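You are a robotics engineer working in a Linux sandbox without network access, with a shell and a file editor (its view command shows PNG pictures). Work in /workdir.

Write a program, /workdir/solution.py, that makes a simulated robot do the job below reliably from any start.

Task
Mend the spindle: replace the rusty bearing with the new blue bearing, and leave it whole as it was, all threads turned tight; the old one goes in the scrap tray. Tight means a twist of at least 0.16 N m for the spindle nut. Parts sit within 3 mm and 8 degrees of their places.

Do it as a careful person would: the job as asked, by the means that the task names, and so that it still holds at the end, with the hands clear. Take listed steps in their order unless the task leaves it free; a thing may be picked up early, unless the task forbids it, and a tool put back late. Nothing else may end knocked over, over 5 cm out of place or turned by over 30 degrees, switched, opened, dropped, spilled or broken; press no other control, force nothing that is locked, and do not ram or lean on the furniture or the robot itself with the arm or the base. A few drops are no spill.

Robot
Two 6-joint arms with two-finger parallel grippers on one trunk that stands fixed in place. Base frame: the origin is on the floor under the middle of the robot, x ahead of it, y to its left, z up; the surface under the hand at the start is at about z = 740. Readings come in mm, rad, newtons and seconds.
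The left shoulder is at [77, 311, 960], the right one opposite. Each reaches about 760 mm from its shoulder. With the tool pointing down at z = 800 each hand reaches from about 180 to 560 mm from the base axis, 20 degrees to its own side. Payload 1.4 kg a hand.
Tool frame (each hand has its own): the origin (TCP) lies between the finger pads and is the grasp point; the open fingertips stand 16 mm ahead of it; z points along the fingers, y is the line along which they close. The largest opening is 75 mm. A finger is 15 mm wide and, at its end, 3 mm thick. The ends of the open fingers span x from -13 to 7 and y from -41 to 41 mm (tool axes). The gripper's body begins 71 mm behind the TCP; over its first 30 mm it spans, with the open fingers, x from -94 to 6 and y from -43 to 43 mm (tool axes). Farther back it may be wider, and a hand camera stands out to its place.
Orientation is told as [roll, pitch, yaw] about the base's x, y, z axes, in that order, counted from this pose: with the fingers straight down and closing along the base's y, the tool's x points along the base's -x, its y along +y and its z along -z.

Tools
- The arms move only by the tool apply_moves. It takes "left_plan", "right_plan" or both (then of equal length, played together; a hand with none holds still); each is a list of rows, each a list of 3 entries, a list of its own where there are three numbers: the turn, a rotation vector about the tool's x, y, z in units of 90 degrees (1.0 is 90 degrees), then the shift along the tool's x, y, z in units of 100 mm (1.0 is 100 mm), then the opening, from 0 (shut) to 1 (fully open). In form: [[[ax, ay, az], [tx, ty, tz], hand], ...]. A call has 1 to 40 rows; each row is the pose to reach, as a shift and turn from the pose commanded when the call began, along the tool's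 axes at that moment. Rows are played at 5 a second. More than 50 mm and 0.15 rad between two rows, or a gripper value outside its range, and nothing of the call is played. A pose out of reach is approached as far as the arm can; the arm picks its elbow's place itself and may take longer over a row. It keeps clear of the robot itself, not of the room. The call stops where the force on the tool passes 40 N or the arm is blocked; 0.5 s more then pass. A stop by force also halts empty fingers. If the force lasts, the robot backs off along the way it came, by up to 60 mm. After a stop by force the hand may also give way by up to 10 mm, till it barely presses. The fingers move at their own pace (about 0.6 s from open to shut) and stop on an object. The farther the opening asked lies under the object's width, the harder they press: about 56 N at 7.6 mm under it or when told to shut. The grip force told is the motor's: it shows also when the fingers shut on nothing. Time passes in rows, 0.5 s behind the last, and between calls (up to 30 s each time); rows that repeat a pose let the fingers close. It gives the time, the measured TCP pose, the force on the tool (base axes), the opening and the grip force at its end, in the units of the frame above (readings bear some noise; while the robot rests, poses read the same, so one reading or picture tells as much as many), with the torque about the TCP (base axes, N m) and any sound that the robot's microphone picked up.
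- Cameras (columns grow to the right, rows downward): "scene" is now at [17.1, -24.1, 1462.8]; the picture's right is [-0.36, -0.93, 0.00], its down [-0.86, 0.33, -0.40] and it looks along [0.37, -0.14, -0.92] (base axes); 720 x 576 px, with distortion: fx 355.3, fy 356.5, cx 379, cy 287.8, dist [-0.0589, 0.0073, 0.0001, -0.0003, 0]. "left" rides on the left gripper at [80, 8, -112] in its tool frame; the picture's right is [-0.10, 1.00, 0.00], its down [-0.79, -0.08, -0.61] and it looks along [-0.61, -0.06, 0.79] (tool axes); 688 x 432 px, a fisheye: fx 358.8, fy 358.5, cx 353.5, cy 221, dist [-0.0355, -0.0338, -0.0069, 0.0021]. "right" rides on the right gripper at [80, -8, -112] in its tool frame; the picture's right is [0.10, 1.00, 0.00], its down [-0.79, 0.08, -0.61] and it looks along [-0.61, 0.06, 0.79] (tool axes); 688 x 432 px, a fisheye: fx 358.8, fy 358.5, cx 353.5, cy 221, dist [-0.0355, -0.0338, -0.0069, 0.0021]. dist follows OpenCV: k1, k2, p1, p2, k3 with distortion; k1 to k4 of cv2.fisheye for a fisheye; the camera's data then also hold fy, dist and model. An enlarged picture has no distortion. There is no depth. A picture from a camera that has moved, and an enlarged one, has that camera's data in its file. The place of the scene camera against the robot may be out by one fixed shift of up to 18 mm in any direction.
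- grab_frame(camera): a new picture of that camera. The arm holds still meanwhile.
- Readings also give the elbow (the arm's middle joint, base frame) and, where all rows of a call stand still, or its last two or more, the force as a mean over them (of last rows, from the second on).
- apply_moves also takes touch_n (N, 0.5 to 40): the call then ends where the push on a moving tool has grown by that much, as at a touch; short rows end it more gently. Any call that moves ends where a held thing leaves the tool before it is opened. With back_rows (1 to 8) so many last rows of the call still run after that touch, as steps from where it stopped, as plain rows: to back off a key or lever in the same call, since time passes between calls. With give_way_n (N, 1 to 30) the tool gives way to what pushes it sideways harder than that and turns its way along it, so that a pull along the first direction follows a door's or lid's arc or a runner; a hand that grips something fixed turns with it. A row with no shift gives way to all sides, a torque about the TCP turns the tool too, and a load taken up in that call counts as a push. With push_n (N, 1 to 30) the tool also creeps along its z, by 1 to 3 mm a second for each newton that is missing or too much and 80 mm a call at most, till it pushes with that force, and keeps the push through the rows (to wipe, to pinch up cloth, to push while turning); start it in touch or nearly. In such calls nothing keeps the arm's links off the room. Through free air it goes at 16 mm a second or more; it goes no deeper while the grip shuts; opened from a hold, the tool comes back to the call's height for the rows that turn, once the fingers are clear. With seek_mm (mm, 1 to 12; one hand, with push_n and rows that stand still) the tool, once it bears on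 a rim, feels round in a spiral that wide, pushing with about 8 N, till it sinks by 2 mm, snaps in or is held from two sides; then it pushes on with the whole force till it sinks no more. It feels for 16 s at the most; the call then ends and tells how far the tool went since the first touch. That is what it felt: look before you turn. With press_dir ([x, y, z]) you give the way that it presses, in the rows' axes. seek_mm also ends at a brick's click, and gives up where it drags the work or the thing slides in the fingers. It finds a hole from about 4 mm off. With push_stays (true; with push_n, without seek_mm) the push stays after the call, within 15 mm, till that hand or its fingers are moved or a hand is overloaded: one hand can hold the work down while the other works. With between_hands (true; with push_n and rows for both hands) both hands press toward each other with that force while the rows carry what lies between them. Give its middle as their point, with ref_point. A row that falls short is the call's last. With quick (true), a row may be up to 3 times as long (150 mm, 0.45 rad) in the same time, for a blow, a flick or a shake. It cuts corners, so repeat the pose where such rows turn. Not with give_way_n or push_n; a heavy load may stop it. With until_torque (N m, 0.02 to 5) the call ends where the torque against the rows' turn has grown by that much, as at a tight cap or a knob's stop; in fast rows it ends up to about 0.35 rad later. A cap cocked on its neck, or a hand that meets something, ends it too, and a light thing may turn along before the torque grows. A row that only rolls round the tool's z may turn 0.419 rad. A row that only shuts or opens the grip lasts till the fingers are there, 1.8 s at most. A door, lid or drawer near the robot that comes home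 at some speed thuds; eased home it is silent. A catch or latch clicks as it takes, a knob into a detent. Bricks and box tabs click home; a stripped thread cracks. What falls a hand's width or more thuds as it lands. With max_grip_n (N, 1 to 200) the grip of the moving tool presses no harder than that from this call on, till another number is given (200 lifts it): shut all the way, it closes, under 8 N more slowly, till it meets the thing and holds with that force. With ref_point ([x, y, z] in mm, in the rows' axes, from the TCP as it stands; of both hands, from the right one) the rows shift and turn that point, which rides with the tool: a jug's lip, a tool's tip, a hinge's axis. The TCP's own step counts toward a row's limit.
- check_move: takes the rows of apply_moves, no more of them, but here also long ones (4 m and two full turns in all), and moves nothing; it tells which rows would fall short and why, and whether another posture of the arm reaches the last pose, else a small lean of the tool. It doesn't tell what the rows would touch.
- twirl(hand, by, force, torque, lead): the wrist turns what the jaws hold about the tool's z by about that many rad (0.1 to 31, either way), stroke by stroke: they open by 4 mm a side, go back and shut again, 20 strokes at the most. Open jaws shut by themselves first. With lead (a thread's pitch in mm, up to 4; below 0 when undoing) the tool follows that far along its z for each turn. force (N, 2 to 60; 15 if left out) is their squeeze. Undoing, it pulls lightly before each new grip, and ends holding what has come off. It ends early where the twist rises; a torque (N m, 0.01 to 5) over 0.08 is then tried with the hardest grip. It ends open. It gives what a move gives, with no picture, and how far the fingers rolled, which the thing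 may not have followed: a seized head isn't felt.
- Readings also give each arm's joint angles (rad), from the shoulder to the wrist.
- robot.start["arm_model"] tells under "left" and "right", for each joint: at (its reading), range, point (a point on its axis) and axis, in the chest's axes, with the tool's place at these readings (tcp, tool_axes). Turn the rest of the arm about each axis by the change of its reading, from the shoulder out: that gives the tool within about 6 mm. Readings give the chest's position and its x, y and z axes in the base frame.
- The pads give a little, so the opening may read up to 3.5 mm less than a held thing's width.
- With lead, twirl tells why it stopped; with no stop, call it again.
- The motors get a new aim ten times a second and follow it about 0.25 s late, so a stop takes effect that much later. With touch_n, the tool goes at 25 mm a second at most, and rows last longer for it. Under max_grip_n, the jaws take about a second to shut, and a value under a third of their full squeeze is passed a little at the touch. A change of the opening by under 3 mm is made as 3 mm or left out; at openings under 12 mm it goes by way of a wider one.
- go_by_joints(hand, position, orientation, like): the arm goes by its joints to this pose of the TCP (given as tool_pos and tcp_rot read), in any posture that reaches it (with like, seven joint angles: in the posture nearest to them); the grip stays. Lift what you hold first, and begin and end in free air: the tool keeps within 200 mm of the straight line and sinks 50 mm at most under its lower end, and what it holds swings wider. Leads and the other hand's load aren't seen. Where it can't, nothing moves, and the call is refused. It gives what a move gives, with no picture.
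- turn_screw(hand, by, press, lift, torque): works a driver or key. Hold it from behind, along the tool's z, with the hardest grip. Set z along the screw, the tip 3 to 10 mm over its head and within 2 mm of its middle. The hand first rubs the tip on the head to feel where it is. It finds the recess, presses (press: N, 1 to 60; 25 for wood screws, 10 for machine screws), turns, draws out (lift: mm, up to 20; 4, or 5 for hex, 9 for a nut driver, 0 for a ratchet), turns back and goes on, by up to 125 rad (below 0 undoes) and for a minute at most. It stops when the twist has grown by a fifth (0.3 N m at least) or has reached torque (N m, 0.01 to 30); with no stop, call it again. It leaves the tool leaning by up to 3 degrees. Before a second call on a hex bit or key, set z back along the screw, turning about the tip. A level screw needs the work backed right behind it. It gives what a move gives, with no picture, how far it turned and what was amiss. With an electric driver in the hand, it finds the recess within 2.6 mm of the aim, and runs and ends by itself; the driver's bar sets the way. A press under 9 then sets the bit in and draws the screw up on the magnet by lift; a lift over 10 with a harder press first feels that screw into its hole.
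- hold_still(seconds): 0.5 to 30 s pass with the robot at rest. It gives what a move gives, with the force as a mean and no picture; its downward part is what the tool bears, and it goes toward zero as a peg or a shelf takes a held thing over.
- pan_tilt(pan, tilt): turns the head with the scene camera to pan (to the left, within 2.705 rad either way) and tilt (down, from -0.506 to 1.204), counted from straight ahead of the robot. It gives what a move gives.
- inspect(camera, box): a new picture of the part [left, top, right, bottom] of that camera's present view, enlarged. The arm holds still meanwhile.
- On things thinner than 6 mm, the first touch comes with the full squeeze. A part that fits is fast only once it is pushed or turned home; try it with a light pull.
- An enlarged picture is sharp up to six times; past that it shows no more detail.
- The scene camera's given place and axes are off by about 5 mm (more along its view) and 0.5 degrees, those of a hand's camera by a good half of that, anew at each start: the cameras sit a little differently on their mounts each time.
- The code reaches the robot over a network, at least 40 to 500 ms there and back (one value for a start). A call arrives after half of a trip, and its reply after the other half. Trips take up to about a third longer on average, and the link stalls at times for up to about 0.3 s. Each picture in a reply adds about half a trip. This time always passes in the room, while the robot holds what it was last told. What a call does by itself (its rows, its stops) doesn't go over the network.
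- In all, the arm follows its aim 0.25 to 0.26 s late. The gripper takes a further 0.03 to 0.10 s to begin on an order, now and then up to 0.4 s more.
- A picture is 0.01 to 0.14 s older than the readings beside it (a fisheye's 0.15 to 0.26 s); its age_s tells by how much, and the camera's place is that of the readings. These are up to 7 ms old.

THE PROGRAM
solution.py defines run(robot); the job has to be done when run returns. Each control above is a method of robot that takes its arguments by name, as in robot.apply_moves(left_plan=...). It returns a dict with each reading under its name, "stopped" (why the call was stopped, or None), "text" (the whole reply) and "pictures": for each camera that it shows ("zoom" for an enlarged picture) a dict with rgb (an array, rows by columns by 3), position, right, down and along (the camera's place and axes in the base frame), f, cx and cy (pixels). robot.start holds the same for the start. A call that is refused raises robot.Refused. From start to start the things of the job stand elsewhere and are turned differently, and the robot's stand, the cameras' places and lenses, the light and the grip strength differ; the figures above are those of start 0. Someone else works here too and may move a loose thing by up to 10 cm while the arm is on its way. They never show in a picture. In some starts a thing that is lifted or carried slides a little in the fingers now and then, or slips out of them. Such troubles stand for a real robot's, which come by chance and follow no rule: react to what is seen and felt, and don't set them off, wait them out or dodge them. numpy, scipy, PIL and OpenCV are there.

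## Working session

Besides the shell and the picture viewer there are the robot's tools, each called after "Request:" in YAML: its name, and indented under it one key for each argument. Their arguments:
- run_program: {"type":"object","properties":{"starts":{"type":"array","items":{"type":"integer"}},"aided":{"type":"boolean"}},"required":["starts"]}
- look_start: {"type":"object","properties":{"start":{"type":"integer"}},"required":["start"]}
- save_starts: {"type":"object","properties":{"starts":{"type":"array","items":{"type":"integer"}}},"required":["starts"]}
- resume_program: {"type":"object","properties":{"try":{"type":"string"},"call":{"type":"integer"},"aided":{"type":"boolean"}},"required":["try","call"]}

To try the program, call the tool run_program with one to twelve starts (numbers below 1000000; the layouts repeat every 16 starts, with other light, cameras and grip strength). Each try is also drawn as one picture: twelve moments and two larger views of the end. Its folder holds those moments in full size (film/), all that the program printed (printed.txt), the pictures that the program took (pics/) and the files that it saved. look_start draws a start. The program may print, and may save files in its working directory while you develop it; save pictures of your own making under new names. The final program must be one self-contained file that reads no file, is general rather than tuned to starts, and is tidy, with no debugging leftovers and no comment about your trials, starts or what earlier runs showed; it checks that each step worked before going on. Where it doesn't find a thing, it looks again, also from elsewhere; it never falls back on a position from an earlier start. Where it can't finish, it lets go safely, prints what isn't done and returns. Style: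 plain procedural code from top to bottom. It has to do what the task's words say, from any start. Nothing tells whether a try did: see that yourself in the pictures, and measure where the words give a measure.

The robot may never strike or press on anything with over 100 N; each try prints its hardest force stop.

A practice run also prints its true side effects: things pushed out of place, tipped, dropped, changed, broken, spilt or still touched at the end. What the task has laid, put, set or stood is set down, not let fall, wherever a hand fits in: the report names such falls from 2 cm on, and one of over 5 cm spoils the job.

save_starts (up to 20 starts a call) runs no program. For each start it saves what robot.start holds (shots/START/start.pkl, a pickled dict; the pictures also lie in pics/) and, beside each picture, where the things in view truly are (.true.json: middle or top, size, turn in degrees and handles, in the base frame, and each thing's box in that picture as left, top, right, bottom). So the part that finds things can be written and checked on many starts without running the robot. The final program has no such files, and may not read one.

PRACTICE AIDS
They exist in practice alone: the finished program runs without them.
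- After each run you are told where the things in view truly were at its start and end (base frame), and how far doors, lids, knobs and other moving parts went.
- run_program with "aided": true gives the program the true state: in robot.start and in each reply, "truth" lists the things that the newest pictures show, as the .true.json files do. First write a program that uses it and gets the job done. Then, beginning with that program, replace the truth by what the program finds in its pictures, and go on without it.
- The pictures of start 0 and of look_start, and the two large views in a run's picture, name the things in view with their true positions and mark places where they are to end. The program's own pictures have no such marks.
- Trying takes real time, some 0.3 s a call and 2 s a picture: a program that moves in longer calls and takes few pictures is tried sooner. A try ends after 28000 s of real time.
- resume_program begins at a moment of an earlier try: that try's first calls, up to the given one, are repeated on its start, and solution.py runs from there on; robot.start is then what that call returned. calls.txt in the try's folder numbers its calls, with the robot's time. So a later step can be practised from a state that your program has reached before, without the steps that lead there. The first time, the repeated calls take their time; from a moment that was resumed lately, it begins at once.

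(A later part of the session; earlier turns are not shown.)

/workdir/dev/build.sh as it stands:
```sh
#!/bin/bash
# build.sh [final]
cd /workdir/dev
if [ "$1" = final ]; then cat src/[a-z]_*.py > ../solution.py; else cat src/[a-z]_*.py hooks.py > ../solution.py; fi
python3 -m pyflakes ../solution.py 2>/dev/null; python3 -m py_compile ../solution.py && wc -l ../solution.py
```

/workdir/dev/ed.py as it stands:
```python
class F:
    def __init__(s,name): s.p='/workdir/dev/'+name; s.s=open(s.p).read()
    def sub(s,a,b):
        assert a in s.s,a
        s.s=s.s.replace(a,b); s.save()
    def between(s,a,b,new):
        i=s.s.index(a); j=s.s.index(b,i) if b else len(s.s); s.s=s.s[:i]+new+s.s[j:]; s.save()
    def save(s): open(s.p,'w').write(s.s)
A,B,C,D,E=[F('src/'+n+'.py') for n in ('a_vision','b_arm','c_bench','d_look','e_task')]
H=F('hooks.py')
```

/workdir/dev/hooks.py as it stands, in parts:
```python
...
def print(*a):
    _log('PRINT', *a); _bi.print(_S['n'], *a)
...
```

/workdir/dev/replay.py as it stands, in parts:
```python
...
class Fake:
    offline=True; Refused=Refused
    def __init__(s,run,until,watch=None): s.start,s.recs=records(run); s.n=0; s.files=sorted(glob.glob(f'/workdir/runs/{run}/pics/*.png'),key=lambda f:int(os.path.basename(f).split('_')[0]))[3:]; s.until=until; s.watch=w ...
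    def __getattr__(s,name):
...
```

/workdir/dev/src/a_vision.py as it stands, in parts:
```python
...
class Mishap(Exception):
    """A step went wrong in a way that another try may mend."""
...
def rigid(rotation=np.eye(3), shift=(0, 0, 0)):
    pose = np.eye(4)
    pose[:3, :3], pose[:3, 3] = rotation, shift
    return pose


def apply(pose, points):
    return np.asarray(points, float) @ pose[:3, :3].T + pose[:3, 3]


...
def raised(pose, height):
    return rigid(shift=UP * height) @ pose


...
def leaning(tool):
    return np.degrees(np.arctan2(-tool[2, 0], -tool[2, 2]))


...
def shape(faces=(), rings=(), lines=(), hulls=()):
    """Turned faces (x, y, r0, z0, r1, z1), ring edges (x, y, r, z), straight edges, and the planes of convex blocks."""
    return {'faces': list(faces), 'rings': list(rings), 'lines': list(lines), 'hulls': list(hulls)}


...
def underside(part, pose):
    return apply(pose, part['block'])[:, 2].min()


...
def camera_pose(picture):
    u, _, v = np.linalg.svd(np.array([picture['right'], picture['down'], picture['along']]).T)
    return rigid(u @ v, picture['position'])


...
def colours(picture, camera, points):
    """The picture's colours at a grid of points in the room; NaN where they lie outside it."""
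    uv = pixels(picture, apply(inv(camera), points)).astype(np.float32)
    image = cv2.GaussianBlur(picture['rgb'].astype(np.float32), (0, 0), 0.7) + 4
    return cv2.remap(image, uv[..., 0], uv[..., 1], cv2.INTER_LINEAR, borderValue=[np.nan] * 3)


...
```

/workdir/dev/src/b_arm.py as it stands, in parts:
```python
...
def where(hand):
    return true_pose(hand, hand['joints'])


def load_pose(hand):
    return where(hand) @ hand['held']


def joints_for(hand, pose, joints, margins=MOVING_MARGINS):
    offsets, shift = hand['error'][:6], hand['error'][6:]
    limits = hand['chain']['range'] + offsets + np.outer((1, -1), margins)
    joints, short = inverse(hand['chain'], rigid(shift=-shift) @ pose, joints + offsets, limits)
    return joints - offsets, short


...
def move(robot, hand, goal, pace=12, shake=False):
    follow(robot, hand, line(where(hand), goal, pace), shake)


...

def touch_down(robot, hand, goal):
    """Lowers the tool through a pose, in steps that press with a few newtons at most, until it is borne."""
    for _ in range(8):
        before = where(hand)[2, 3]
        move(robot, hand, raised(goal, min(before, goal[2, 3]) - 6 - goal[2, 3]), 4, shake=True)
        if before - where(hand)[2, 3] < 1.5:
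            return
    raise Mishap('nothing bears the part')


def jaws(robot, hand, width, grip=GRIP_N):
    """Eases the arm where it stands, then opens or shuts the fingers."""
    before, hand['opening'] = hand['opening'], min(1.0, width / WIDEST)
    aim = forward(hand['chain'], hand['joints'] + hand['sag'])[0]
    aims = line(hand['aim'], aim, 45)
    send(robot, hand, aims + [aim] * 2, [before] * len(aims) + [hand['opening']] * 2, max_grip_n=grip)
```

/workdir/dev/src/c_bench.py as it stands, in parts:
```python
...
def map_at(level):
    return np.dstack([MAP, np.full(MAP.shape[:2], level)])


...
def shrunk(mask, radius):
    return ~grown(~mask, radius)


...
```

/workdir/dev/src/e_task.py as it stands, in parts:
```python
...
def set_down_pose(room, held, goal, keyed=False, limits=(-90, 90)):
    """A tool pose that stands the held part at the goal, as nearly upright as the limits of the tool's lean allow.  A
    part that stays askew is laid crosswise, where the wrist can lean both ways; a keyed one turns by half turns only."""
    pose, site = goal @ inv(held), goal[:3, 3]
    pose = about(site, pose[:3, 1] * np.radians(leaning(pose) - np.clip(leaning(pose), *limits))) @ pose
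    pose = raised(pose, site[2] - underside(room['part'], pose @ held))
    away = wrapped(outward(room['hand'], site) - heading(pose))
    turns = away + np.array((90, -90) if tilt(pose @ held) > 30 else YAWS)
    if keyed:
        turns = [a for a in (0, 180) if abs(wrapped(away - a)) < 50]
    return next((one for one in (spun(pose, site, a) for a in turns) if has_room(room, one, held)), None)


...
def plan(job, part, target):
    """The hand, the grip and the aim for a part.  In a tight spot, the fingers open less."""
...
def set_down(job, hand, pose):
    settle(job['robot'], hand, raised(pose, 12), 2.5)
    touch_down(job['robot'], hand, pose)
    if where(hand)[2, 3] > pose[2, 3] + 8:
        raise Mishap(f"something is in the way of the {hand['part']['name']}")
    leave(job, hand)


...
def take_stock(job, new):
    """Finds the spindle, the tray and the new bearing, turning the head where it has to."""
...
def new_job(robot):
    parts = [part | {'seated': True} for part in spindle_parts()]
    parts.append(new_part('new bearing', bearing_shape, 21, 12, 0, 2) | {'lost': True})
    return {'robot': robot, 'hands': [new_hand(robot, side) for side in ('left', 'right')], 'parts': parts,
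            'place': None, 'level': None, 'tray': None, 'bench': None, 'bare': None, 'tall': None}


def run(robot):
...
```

Request:
run_program:
  starts: [20,25,18,27,16,17,19,21,22,23,24,26]
  aided: true

```text
start 20: the program ran to its end; ended at 1801 s after 583 calls; force stops 0; side effects: none; picture: runs/031_start20/film.png
truly, at the start (base frame, mm): blue bearing middle [556.0, -224.0, 746.0], turned 163.0 degrees; spindle housing middle [530.0, 100.0, 807.0], turned -90.0 degrees; belt pulley middle [530.0, 100.0, 841.0], turned -90.0 degrees; spindle nut middle [530.0, 100.0, 861.0], turned -90.0 degrees; scrap tray top [385.0, -54.0, 744.0], turned -86.0 degrees; scrap tray middle [385.0, -54.0, 753.0], turned -86.0 degrees
truly, at the end (base frame, mm): blue bearing middle [530.0, 100.0, 788.0], turned -139.0 degrees; spindle housing middle [531.0, 100.0, 807.0], turned -89.0 degrees; belt pulley middle [530.0, 100.0, 841.0], turned -90.0 degrees; spindle nut middle [530.0, 100.0, 861.0], turned -32.0 degrees; rusty bearing middle [384.0, -53.0, 750.0], turned -115.0 degrees; scrap tray top [385.0, -54.0, 744.0], turned -86.0 degrees
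289 Trying again: the new bearing isn't where it was
583 The spindle is mended.
calls 583 clock 1801.1 real 1423 cpu 92

start 25: the program ran to its end; ended at 1720 s after 566 calls; force stops 0; side effects: none; picture: runs/031_start25/film.png
truly, at the start (base frame, mm): blue bearing middle [604.0, -10.0, 746.0], turned 144.0 degrees; spindle housing middle [530.0, 150.0, 807.0], turned -90.0 degrees; belt pulley middle [530.0, 150.0, 841.0], turned -90.0 degrees; spindle nut middle [530.0, 150.0, 861.0], turned -90.0 degrees; scrap tray top [452.0, -153.0, 744.0], turned 62.0 degrees; scrap tray middle [452.0, -153.0, 753.0], turned 62.0 degrees
truly, at the end (base frame, mm): blue bearing middle [530.0, 150.0, 788.0], turned 156.0 degrees; spindle housing middle [530.0, 150.0, 807.0], turned -90.0 degrees; belt pulley middle [530.0, 150.0, 841.0], turned -90.0 degrees; spindle nut middle [530.0, 150.0, 861.0], turned -39.0 degrees; rusty bearing middle [456.0, -156.0, 750.0], turned -120.0 degrees; scrap tray top [452.0, -153.0, 744.0], turned 62.0 degrees
566 The spindle is mended.
calls 566 clock 1719.6 real 1376 cpu 74

start 18: the program ran to its end; ended at 1611 s after 476 calls; force stops 0; side effects: none; picture: runs/031_start18/film.png
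truly, at the start (base frame, mm): blue bearing middle [427.0, 198.0, 746.0], turned 139.0 degrees; spindle housing middle [530.0, 200.0, 807.0], turned -90.0 degrees; belt pulley middle [530.0, 200.0, 841.0], turned -90.0 degrees; spindle nut middle [530.0, 200.0, 861.0], turned -90.0 degrees; scrap tray top [514.0, 55.0, 744.0], turned 179.0 degrees; scrap tray middle [514.0, 55.0, 753.0], turned 179.0 degrees
truly, at the end (base frame, mm): blue bearing middle [530.0, 200.0, 788.0], turned 143.0 degrees; blue bearing middle [530.0, 200.0, 824.0], turned -90.0 degrees; spindle housing middle [531.0, 199.0, 807.0], turned -91.0 degrees; belt pulley middle [530.0, 200.0, 841.0], turned -90.0 degrees; spindle nut middle [530.0, 200.0, 861.0], turned -2.0 degrees; rusty bearing middle [516.0, 54.0, 750.0], turned -108.0 degrees; scrap tray top [514.0, 55.0, 744.0], turned 179.0 degrees
476 The spindle is mended.
calls 476 clock 1611.0 real 1333 cpu 71

start 27: the program ran to its end; ended at 579 s after 173 calls; force stops 0; side effects: spindle rear bearing is still touched; picture: runs/031_start27/film.png
truly, at the start (base frame, mm): blue bearing middle [429.0, -46.0, 746.0], turned 80.0 degrees; spindle housing middle [530.0, 250.0, 807.0], turned -90.0 degrees; belt pulley middle [530.0, 250.0, 841.0], turned -90.0 degrees; spindle nut middle [530.0, 250.0, 861.0], turned -90.0 degrees; scrap tray top [449.0, 113.0, 744.0], turned -169.0 degrees; scrap tray middle [449.0, 113.0, 753.0], turned -169.0 degrees
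truly, at the end (base frame, mm): blue bearing middle [429.0, -46.0, 746.0], turned 80.0 degrees; bearing spacer middle [530.0, 250.0, 806.0], turned -90.0 degrees; blue bearing middle [528.0, 251.0, 836.0], turned -90.0 degrees; spindle housing middle [409.0, 252.0, 767.0], turned -92.0 degrees; belt pulley middle [496.0, 368.0, 751.0], turned -75.0 degrees; spindle nut middle [432.0, 324.0, 747.0], turned -149.0 degrees; rusty bearing middle [530.0, 250.0, 788.0], turned -90.0 degrees; scrap tray top [449.0, 113.0, 744.0], turned -169.0 degrees; scrap tray middle [449.0, 113.0, 753.0], turned -169.0 degrees; spindle leaflet middle [869.0, 336.0, 873.0], turned -93.0 degrees
163 Giving up: there's no room to lay the upper bearing down
173 The left hand stays where it is: nothing bears the part
173 Not done: scrap the rusty bearing; fit the new bearing; build the spindle up; tighten the nut
calls 173 clock 578.6 real 465 cpu 27

start 16: the program ran to its end; ended at 1646 s after 459 calls; force stops 0; side effects: none; picture: runs/031_start16/film.png
truly, at the start (base frame, mm): blue bearing middle [273.0, 11.0, 746.0], turned 130.0 degrees; spindle housing middle [380.0, 50.0, 807.0], turned -90.0 degrees; belt pulley middle [380.0, 50.0, 841.0], turned -90.0 degrees; spindle nut middle [380.0, 50.0, 861.0], turned -90.0 degrees; scrap tray top [432.0, -107.0, 744.0], turned -133.0 degrees; scrap tray middle [432.0, -107.0, 753.0], turned -133.0 degrees
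truly, at the end (base frame, mm): bearing spacer middle [380.0, 50.0, 806.0], turned -88.0 degrees; blue bearing middle [380.0, 50.0, 824.0], turned -90.0 degrees; spindle housing middle [381.0, 50.0, 807.0], turned -90.0 degrees; belt pulley middle [380.0, 50.0, 841.0], turned -90.0 degrees; spindle nut middle [380.0, 50.0, 861.0], turned 0.0 degrees; rusty bearing middle [436.0, -111.0, 750.0], turned -100.0 degrees; scrap tray top [432.0, -107.0, 744.0], turned -133.0 degrees
459 The spindle is mended.
calls 459 clock 1646.0 real 1298 cpu 69

start 17: the program ran to its end; ended at 1572 s after 473 calls; force stops 0; side effects: none; picture: runs/031_start17/film.png
truly, at the start (base frame, mm): blue bearing middle [526.0, 247.0, 746.0], turned 56.0 degrees; spindle housing middle [430.0, 200.0, 807.0], turned -90.0 degrees; belt pulley middle [430.0, 200.0, 841.0], turned -90.0 degrees; spindle nut middle [430.0, 200.0, 861.0], turned -90.0 degrees; scrap tray top [510.0, -100.0, 744.0], turned -90.0 degrees; scrap tray middle [510.0, -100.0, 753.0], turned -90.0 degrees
truly, at the end (base frame, mm): spindle housing middle [430.0, 200.0, 807.0], turned -90.0 degrees; belt pulley middle [430.0, 200.0, 841.0], turned -91.0 degrees; spindle nut middle [430.0, 200.0, 861.0], turned -10.0 degrees; rusty bearing middle [515.0, -102.0, 750.0], turned -131.0 degrees; scrap tray top [510.0, -100.0, 744.0], turned -90.0 degrees
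473 The spindle is mended.
calls 473 clock 1571.5 real 1338 cpu 86

start 19: the program ran to its end; ended at 1739 s after 503 calls; force stops 0; side effects: none; picture: runs/031_start19/film.png
truly, at the start (base frame, mm): blue bearing middle [386.0, 203.0, 746.0], turned 63.0 degrees; spindle housing middle [480.0, 250.0, 807.0], turned -90.0 degrees; belt pulley middle [480.0, 250.0, 841.0], turned -90.0 degrees; spindle nut middle [480.0, 250.0, 861.0], turned -90.0 degrees; scrap tray top [516.0, 45.0, 744.0], turned -175.0 degrees; scrap tray middle [516.0, 45.0, 753.0], turned -175.0 degrees
truly, at the end (base frame, mm): spindle housing middle [481.0, 250.0, 807.0], turned -90.0 degrees; belt pulley middle [480.0, 250.0, 841.0], turned -89.0 degrees; spindle nut middle [480.0, 250.0, 861.0], turned 25.0 degrees; rusty bearing middle [521.0, 41.0, 750.0], turned -35.0 degrees; scrap tray top [516.0, 45.0, 744.0], turned -175.0 degrees
192 Trying again: the lower bearing slipped out of the fingers
248 Trying again: the new bearing slipped out of the fingers
290 Trying again: the spacer isn't where it was
503 The spindle is mended.
calls 503 clock 1739.1 real 1412 cpu 90

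start 21: the program ran to its end; ended at 1600 s after 482 calls; force stops 0; side effects: none; picture: runs/031_start21/film.png
truly, at the start (base frame, mm): blue bearing middle [445.0, 32.0, 746.0], turned 136.0 degrees; spindle housing middle [380.0, 100.0, 807.0], turned -90.0 degrees; belt pulley middle [380.0, 100.0, 841.0], turned -90.0 degrees; spindle nut middle [380.0, 100.0, 861.0], turned -90.0 degrees; scrap tray top [460.0, -200.0, 744.0], turned -90.0 degrees; scrap tray middle [460.0, -200.0, 753.0], turned -90.0 degrees; spindle leaflet middle [642.0, 114.0, 873.0], turned -80.0 degrees
truly, at the end (base frame, mm): blue bearing middle [380.0, 100.0, 788.0], turned 119.0 degrees; spindle housing middle [380.0, 100.0, 807.0], turned -90.0 degrees; belt pulley middle [380.0, 100.0, 841.0], turned -90.0 degrees; spindle nut middle [380.0, 100.0, 861.0], turned -14.0 degrees; rusty bearing middle [459.0, -203.0, 750.0], turned -122.0 degrees; scrap tray top [460.0, -200.0, 744.0], turned -90.0 degrees; scrap tray middle [460.0, -200.0, 753.0], turned -90.0 degrees
350 Trying again: the pulley isn't where it was
482 The spindle is mended.
calls 482 clock 1600.3 real 1285 cpu 97

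start 22: the program ran to its end; ended at 1468 s after 440 calls; force stops 0; side effects: none; picture: runs/031_start22/film.png
truly, at the start (base frame, mm): blue bearing middle [349.0, 61.0, 746.0], turned 143.0 degrees; spindle housing middle [430.0, 150.0, 807.0], turned -90.0 degrees; belt pulley middle [430.0, 150.0, 841.0], turned -90.0 degrees; spindle nut middle [430.0, 150.0, 861.0], turned -90.0 degrees; scrap tray top [422.0, -117.0, 744.0], turned -13.0 degrees; scrap tray middle [422.0, -117.0, 753.0], turned -13.0 degrees
truly, at the end (base frame, mm): bearing spacer middle [430.0, 150.0, 806.0], turned -90.0 degrees; spindle housing middle [431.0, 150.0, 807.0], turned -89.0 degrees; belt pulley middle [430.0, 150.0, 841.0], turned -90.0 degrees; spindle nut middle [430.0, 150.0, 861.0], turned -14.0 degrees; rusty bearing middle [425.0, -122.0, 750.0], turned -113.0 degrees; scrap tray top [422.0, -117.0, 744.0], turned -13.0 degrees
440 The spindle is mended.
calls 440 clock 1468.3 real 1260 cpu 72

start 23: the program ran to its end; ended at 1568 s after 496 calls; force stops 0; side effects: none; picture: runs/031_start23/film.png
truly, at the start (base frame, mm): blue bearing middle [507.0, -89.0, 746.0], turned -24.0 degrees; spindle housing middle [480.0, 200.0, 807.0], turned -90.0 degrees; belt pulley middle [480.0, 200.0, 841.0], turned -90.0 degrees; spindle nut middle [480.0, 200.0, 861.0], turned -90.0 degrees; scrap tray top [369.0, 81.0, 744.0], turned 84.0 degrees; scrap tray middle [369.0, 81.0, 753.0], turned 84.0 degrees; spindle leaflet middle [672.0, 91.0, 873.0], turned -91.0 degrees
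truly, at the end (base frame, mm): blue bearing middle [480.0, 200.0, 788.0], turned 2.0 degrees; spindle housing middle [480.0, 200.0, 807.0], turned -91.0 degrees; belt pulley middle [480.0, 200.0, 841.0], turned -90.0 degrees; spindle nut middle [480.0, 200.0, 861.0], turned -29.0 degrees; rusty bearing middle [369.0, 81.0, 750.0], turned -112.0 degrees; scrap tray top [369.0, 81.0, 744.0], turned 84.0 degrees
230 Trying again: the new bearing slipped out of the fingers
496 The spindle is mended.
calls 496 clock 1568.4 real 1289 cpu 73

start 24: the program ran to its end; ended at 1435 s after 440 calls; force stops 0; side effects: none; picture: runs/031_start24/film.png
truly, at the start (base frame, mm): blue bearing middle [319.0, 76.0, 746.0], turned 3.0 degrees; spindle housing middle [430.0, 150.0, 807.0], turned -90.0 degrees; belt pulley middle [430.0, 150.0, 841.0], turned -90.0 degrees; spindle nut middle [430.0, 150.0, 861.0], turned -90.0 degrees; scrap tray top [477.0, -2.0, 744.0], turned 113.0 degrees; scrap tray middle [477.0, -2.0, 753.0], turned 113.0 degrees
truly, at the end (base frame, mm): blue bearing middle [430.0, 150.0, 788.0], turned 22.0 degrees; bearing spacer middle [430.0, 150.0, 806.0], turned -31.0 degrees; blue bearing middle [430.0, 150.0, 824.0], turned -90.0 degrees; spindle housing middle [431.0, 150.0, 807.0], turned -89.0 degrees; belt pulley middle [430.0, 150.0, 841.0], turned -90.0 degrees; spindle nut middle [430.0, 150.0, 861.0], turned -17.0 degrees; rusty bearing middle [482.0, -7.0, 750.0], turned -105.0 degrees; scrap tray top [477.0, -2.0, 744.0], turned 113.0 degrees
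440 The spindle is mended.
calls 440 clock 1434.6 real 1237 cpu 69

start 26: the program ran to its end; ended at 1485 s after 466 calls; force stops 0; side effects: none; picture: runs/031_start26/film.png
truly, at the start (base frame, mm): blue bearing middle [307.0, 163.0, 746.0], turned 75.0 degrees; spindle housing middle [430.0, 150.0, 807.0], turned -90.0 degrees; belt pulley middle [430.0, 150.0, 841.0], turned -90.0 degrees; spindle nut middle [430.0, 150.0, 861.0], turned -90.0 degrees; scrap tray top [406.0, -132.0, 744.0], turned -153.0 degrees; scrap tray middle [406.0, -132.0, 753.0], turned -153.0 degrees
truly, at the end (base frame, mm): spindle housing middle [430.0, 150.0, 807.0], turned -90.0 degrees; belt pulley middle [430.0, 150.0, 841.0], turned -90.0 degrees; spindle nut middle [430.0, 150.0, 861.0], turned -15.0 degrees; rusty bearing middle [413.0, -138.0, 750.0], turned -119.0 degrees; scrap tray top [406.0, -132.0, 744.0], turned -153.0 degrees
215 Trying again: the new bearing isn't where it was
466 The spindle is mended.
calls 466 clock 1485.2 real 1271 cpu 78
```

```bash
cd /workdir/runs; tail -48 031_start27/log.txt | grep -v "fit sight" | cut -c1-180; grep -n "leaflet" 031_start27/log.txt | head -3; ls 031_start27/pics | head -8
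```

```text
 145  497.8     leave left
 146  499.4            truth spindle housing (409.0, 252.0, 767.0) -92.0 0
 146  499.4      jaws l [-122.6    2.8   44.4] [  0.  -15.7  -7.9] w75.0 tw0.01
 148  503.1        fit look_at 0.81 shift [-1.3  0.4 -0.2] turn [0.2 0.9 0. ]
 148  503.1      note_pose housing [-120.4    2.5   -0.6] tilt 0.2 yaw -1.4 seated False
 148  503.1  examine upper bearing
 148  503.1   plan left [-2.6  0.3 97.3] [  0.  -15.   -6.2] aside
 149  509.0   travel l [ -4.4   1.4 113.2] [  0.1 -14.9  -6.3] w75.0 tw0.0
 150  510.7   jaws l [ -6.    1.8 110.5] [  0.1 -14.6  -6.3] w63.8 tw0.02
 151  510.7     fit look_at 0.73 shift [ 0.2 -0.  -0.4] turn [ 0.1  0.4 -0. ]
 151  510.7   note_pose upper bearing [ 0.2 -0.  77.6] tilt 0.4 yaw 0.3 seated True
 151  510.7   is_rusty False 0.60
 151  510.7  carry upper bearing aside
 151  510.7   plan left [-2.3  0.2 96.8] [  0.  -15.   -6.2] aside
 152  515.5   travel l [ -4.8   1.7 113.8] [ -0.  -14.5  -6.2] w63.8 tw0.01
 153  516.9   jaws l [ -4.4   2.1 113.7] [ -0.  -14.7  -6.2] w63.8 tw-0.01
 154  516.9     fit look_at 0.78 shift [-0.   0.   0.1] turn [-0.  -0.1  0. ]
 154  516.9   note_pose upper bearing [ 0.2  0.  77.7] tilt 0.3 yaw 0.3 seated True
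 154  516.9   plan left [-2.3  0.3 96.9] [  0.  -15.   -6.2] aside
 154  516.9   take left upper bearing
 155  521.9    travel l [ -4.8   1.2 113.6] [ -0.  -14.6  -6.2] w63.8 tw0.01
 156  525.3    settle n1 miss [ 0.4 -0.8  0.1] l [ -2.7   1.1 104.8] [ -0.  -15.   -6.3] w63.8 tw0.02
 157  525.3      fit look_at 0.73 shift [ 0.1 -0.1 -0.1] turn [ 0.1  0.1 -0. ]
 157  525.3    note_pose upper bearing [ 0.3 -0.1 77.6] tilt 0.4 yaw 0.3 seated True
 160  536.5    settle n3 miss [0.6 0.4 2.2] l [-2.9 -0.2 94.6] [  0.  -14.9  -6.3] w63.8 tw-0.01
 161  538.5    jaws l [-3.4 -0.7 95. ] [ -0.1 -14.8  -6.3] w40.9 tw-0.02
 161  538.5   lay_aside left
 162  543.2          truth blue bearing (527.0, 250.0, 877.0) -90.0 1
 162  543.2    travel l [ -6.3   0.1 148.2] [ -0.2 -14.1  -6.2] w40.9 tw-0.02 foot [ -3.5  -0.2 131.2] tilt 1.2 yaw 0.4
 163  543.2      fit check_hold 0.74 shift [-0.8  0.1 -0.3] turn [ 0.  -0.8 -0.1]
 163  543.2  PRINT Giving up: there's no room to lay the upper bearing down
 163  543.2  lay_aside left
 164  549.1         truth blue bearing (526.0, 251.0, 879.0) -90.0 1
 164  549.1   travel l [ -7.3   0.5 150. ] [ -0.2 -13.6  -6.1] w40.9 tw-0.04 foot [ -3.9   0.2 133.4] tilt 0.9 yaw 0.6
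 165  549.1     fit check_hold 0.73 shift [ 0.  0. -0.] turn [-0.  0.  0.]
 166  554.5        truth blue bearing (524.0, 251.0, 872.0) -90.0 2
 167  557.9        truth blue bearing (526.0, 250.0, 866.0) -90.0 0
 168  561.3        truth blue bearing (526.0, 250.0, 860.0) -90.0 0
 169  564.8        truth blue bearing (528.0, 250.0, 856.0) -90.0 1
 170  568.2        truth blue bearing (528.0, 250.0, 852.0) -90.0 1
 171  571.7        truth blue bearing (528.0, 250.0, 846.0) -90.0 1
 172  575.2        truth blue bearing (528.0, 250.0, 841.0) -90.0 1
 173  578.6        truth blue bearing (528.0, 251.0, 836.0) -90.0 1
 173  578.6  PRINT The left hand stays where it is: nothing bears the part
 173  578.6  PRINT Not done: scrap the rusty bearing; fit the new bearing; build the spindle up; tighten the nut
13:   8   21.4          truth spindle leaflet (869.0, 336.0, 873.0) -93.0 0
000_left.json
000_left.png
000_right.json
000_right.png
000_scene.json
000_scene.png
005_scene.json
005_scene.png
```

```bash
cd /workdir; cat dev/t_plan.py; cat dev/dbg.py; cat dev/surveys.py | head -40; ls shots | head -40
```

```text
import sys,time,glob,pickle
exec(''.join(open(f).read() for f in sorted(glob.glob('/workdir/dev/src/[a-z]_*.py'))))
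from surveys import survey as stored, SP, BL, TR
np.set_printoptions(precision=0,suppress=True,linewidth=170)
class R:
    def inspect(self,camera,box):
        c=np.array([(box[0]+box[2])/2,(box[1]+box[3])/2])
        for i,b in ((4,(240,200,480,392)),(2,(60,120,420,408)),(3,(300,120,660,408))):
            if b[0]+35<c[0]<b[2]-35 and b[1]+35<c[1]<b[3]-35: return {'pictures':{'zoom':self.p[i]}}
        return {'pictures':{'zoom':self.p[1]}}
    def grab_frame(self,camera): return {'pictures':{'scene':self.p[0]}}
    def pan_tilt(self,**k): pass
def eul(T): return Rotation.from_matrix(T[:3,:3]@DOWN).as_euler('xyz',degrees=True)
def mk(s):
    r=R(); r.p=stored(s); r.start=pickle.load(open(f'/workdir/shots/{s}/start.pkl','rb'))
    job=new_job(r); new=job['parts'][-1]
    for h in job['hands']: h['parked']=True
    take_stock(job,new)
    return job,new
if __name__=='__main__':
  for s in map(int,sys.argv[1:]):
    t=time.time(); job,new=mk(s); L=job['hands'][0]
    print('==',s,'new',None if new['lost'] else middle(new)[:2]-BL[s],'strokes',plan_strokes(job,L,job['parts'][5]),'views',[viewpoint(job,h,job['place'][:3,3]+60*UP) is not None for h in job['hands']])
    if new['lost']: new['pose']=rigid(shift=(*BL[s],job['level'])); new['lost']=False
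    out=[]
    def do(p,target):
        for k in range(3):
            h,g,aim=plan(job,p,target); h['part']=p; h['held']=inv(g)@p['pose']; p['seated']=False
            if aim=='aside': q=plan_site(job,h,target!='aside'); p['pose']=q@h['held']; p['laid aside']=True
            else: p['pose']=goal_for(job,p,target)
            h['part']=None
            out.append(f"{p['name'][:3]}:{h['side'][0]}{wrapped(heading(g)-outward(h,g[:3,3])):.0f}/{-eul(g)[1]:.0f}>"+(str(p['pose'][:2,3]) if aim=='aside' else aim[0]))
            if aim==target: return
    try:
        for p in job['parts'][5:0:-1]: do(p,'aside')
        do(job['parts'][0],'tray'); new['seat']=42
        for p in [new]+job['parts'][1:6]: do(p,'spindle')
    except Unfinished as e: out.append(str(e))
    print('  ',' '.join(out),round(time.time()-t))
import json
from PIL import Image
from vis import *
np.set_printoptions(precision=2, suppress=True, linewidth=160)
def load(path):
    path=path.replace('.png','').replace('.json','')
    p=json.load(open(path+'.json'))
    for k in ('position','right','down','along','dist'):
        if k in p: p[k]=np.array(p[k],float)
    p['rgb']=np.array(Image.open(path+'.png').convert('RGB'))
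    return p
def overlay(p,items,screens=(),gain=1.0,s=1):
    im=np.clip(255*(p['rgb']/255.)**gain,0,255).astype(np.uint8)
    if s!=1: im=cv2.resize(im,None,fx=s,fy=s,interpolation=cv2.INTER_CUBIC)
    for body,pose in items:
        scale=p['f']/np.linalg.norm(pose[:3,3])
        _,uv,_=visible_edges(p,body,pose,screens,7/scale)
        for u in uv: cv2.circle(im,tuple(np.round(((u+.5)*s-.5)*16).astype(int)),14,(255,255,0),-1,cv2.LINE_AA,4)
    return im
def mont(ims,cols,path='/tmp/a.png',maxw=1500):
    h=max(i.shape[0] for i in ims); w=max(i.shape[1] for i in ims)
    rows=(len(ims)+cols-1)//cols
    M=np.zeros((h*rows,w*cols,3),np.uint8)
    for k,i in enumerate(ims): M[(k//cols)*h:(k//cols)*h+i.shape[0],(k%cols)*w:(k%cols)*w+i.shape[1]]=i
    if M.shape[1]>maxw: M=cv2.resize(M,None,fx=maxw/M.shape[1],fy=maxw/M.shape[1],interpolation=cv2.INTER_AREA)
    Image.fromarray(M).save(path)
def rv(T): return np.degrees(Rot.from_matrix(T[:3,:3]).as_rotvec())
import pickle,glob,os
def survey(s):
    f=sorted(glob.glob(f'/workdir/runs/02[123]_start{s}/survey.pkl'))[-1]
    return pickle.load(open(f,'rb'))[0]
SP={0:(380,50),1:(430,200),2:(530,200),3:(480,250),4:(530,100),5:(380,100),6:(430,150),7:(480,200),8:(430,150),9:(530,150),10:(430,150),11:(530,250),12:(480,200),13:(430,50),14:(480,200),15:(430,100)}
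BL={0:(273,11),1:(526,247),2:(427,198),3:(386,203),4:(556,-224),5:(445,32),6:(349,61),7:(507,-89),8:(319,76),9:(604,-10),10:(307,163),11:(429,-46),12:(509,-71),13:(317,-33),14:(417,10),15:(358,-95)}
TR={0:(432,-107,-133),1:(510,-100,-90),2:(514,55,179),3:(516,45,-175),4:(385,-54,-86),5:(460,-200,-90),6:(422,-117,-13),7:(369,81,84),8:(477,-2,113),9:(452,-153,62),10:(406,-132,-153),11:(449,113,-169),12:(361,125,-53),13:(494,-81,-13),14:(560,-100,-90),15:(510,-200,-90)}
0
1
10
11
12
13
14
15
2
3
4
5
6
7
8
9
```

```bash
cd /workdir; ls runs/031_start27/pics | head -24 | tr '\n' ' '; cat > dev/t_map.py <<'EOF'
import sys,time,glob,pickle,json
from PIL import Image
exec(''.join(open(f).read() for f in sorted(glob.glob('/workdir/dev/src/[a-z]_*.py'))))
np.set_printoptions(precision=0,suppress=True,linewidth=170)
def load(path):
    path=path.replace('.png','').replace('.json','')
    p=json.load(open(path+'.json'))
    for k in ('position','right','down','along','dist'):
        if k in p: p[k]=np.array(p[k],float)
    p['rgb']=np.array(Image.open(path+'.png').convert('RGB'))
    return p
class R:
    """Serves the first pictures of a run in their order."""
    def __init__(s,run):
        fs=sorted(glob.glob(f'/workdir/runs/{run}/pics/*.png'))
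        s.sc=[f for f in fs if 'scene' in f and '000_' not in f]; s.zo=[f for f in fs if 'zoom' in f]
        s.start=pickle.load(open(f"/workdir/shots/{int(run.split('start')[1])%16}/start.pkl",'rb'))
    def inspect(s,camera,box): return {'pictures':{'zoom':load(s.zo.pop(0))}}
    def grab_frame(s,camera): s.last=load(s.sc.pop(0)); return {'pictures':{'scene':s.last}}
    def pan_tilt(s,**k): pass
def mk(run):
    job=new_job(R(run)); new=job['parts'][-1]
    for h in job['hands']: h['parked']=True
    take_stock(job,new); return job,new
def draw(job):
    im=np.nan_to_num(colours(job['robot'].last,camera_pose(job['robot'].last),map_at(job['level']))).clip(0,255)
    im=255*(im/255)**0.7
    for m,c in ((job['bench'],(0,0,255)),(job['bare'],(0,255,0)),(job['tall'],(255,0,0))):
        im[m&~shrunk(m,2)]=c
    return im.astype(np.uint8)[::-1,::-1]
if __name__=='__main__':
    ims=[draw(mk(r)[0]) for r in sys.argv[1:]]
    cols=1 if len(ims)==1 else 2 if len(ims)<=4 else 3
    while len(ims)%cols: ims.append(ims[0]*0)
    M=np.vstack([np.hstack(ims[k:k+cols]) for k in range(0,len(ims),cols)])
    f=min(2,1500/M.shape[1]); Image.fromarray(cv2.resize(M,None,fx=f,fy=f,interpolation=cv2.INTER_AREA)).save('/tmp/a.png')
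EOF
python3 dev/t_map.py 031_start27 030_start11
```

```text
000_left.json 000_left.png 000_right.json 000_right.png 000_scene.json 000_scene.png 005_scene.json 005_scene.png 006_zoom.json 006_zoom.png 007_scene.json 007_scene.png 008_zoom.json 008_zoom.png 011_zoom.json 011_zoom.png 012_zoom.json 012_zoom.png 015_zoom.json 015_zoom.png 018_zoom.json 018_zoom.png 022_zoom.json 022_zoom.png 
```

View /tmp/a.png

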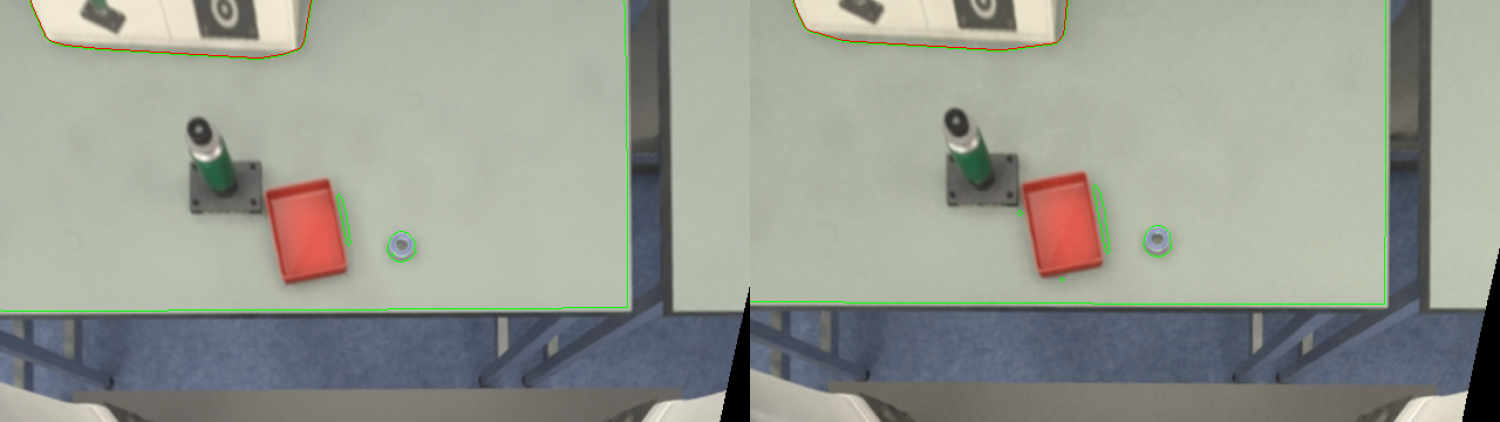

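```bash
cd /workdir/dev; cat > /tmp/e1.py <<'EOF'
from ed import *
E.sub("""    pose = raised(pose, site[2] - underside(room['part'], pose @ held))
""", """    foot, fingertips = underside(room['part'], pose @ held), apply(pose, room['gripper'])[:, 2].min()
    pose = raised(pose, site[2] - np.clip(fingertips, foot - 5, foot))
""")
B.between("def touch_down", "def jaws", '''def touch_down(job, hand, goal):
    """Lowers the held part through a pose of the tool, in steps that press with a few newtons at most, until it is borne."""
    while underside(hand['part'], load_pose(hand)) > job['level'] - 20:
        before = where(hand)[2, 3]
        move(job['robot'], hand, raised(goal, min(before, goal[2, 3]) - 7 - goal[2, 3]), 4, shake=True)
        if before - where(hand)[2, 3] < 1.5:
            return
    raise Mishap('nothing bears the part')


''')
E.sub("touch_down(job['robot'], hand,", "touch_down(job, hand,")
EOF
PYTHONPATH=. python3 /tmp/e1.py; ./build.sh
cat > t_far.py <<'EOF'
from t_map import *
job,new=mk('031_start27'); job['tall'][:]=False
for h in job['hands']:
  sh=h['chain']['points'][0]
  for r in range(560,740,20):
    d=np.array([0.94,-0.34 if h['side']=='left' else 0.34,0]) if h['side']=='right' else np.array([0.9,0.43,0])
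    new['pose']=rigid(shift=(*(sh+r*d)[:2],job['level']))
    try:
        hh,g,aim=plan(job,new,'aside'); print(h['side'],r,hh['side'],round(leaning(g)),aim, joints_for(hh,g,hh['chain']['at'])[0].round(2).tolist())
    except Unfinished as e: print(h['side'],r,e)
print(h['chain']['range'].round(2).tolist())
EOF
python3 t_far.py
```

```text
1688 ../solution.py
left 560 left 25 aside [-0.45, 1.09, 1.05, 0.56, 1.57, 0.0]
left 580 left 30 aside [-0.45, 1.1, 1.07, 0.45, 1.57, 0.0]
left 600 left 30 aside [-0.45, 1.21, 0.85, 0.56, 1.57, 0.0]
left 620 left 35 aside [-0.45, 1.22, 0.86, 0.45, 1.57, 0.0]
left 640 left 40 aside [-0.45, 1.24, 0.86, 0.35, 1.57, 0.0]
left 660 left 45 aside [-0.45, 1.27, 0.85, 0.24, 1.57, 0.0]
left 680 no hand gets at the new bearing
left 700 no hand gets at the new bearing
left 720 no hand gets at the new bearing
right 560 right 25 aside [0.35, 1.1, 1.04, 0.57, 1.57, 0.0]
right 580 right 30 aside [0.35, 1.1, 1.06, 0.46, 1.57, 0.0]
right 600 right 30 aside [0.35, 1.21, 0.83, 0.57, 1.57, 0.0]
right 620 right 35 aside [0.35, 1.22, 0.84, 0.46, 1.57, 0.0]
right 640 right 40 aside [0.35, 1.24, 0.84, 0.35, 1.57, 0.0]
right 660 right 45 aside [0.35, 1.28, 0.83, 0.25, 1.57, 0.0]
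right 680 no hand gets at the new bearing
right 700 no hand gets at the new bearing
right 720 no hand gets at the new bearing
[[-2.58, -1.54, 0.03, -1.54, 0.03, -2.06], [3.02, 2.06, 3.05, 1.54, 3.11, 2.06]]
```

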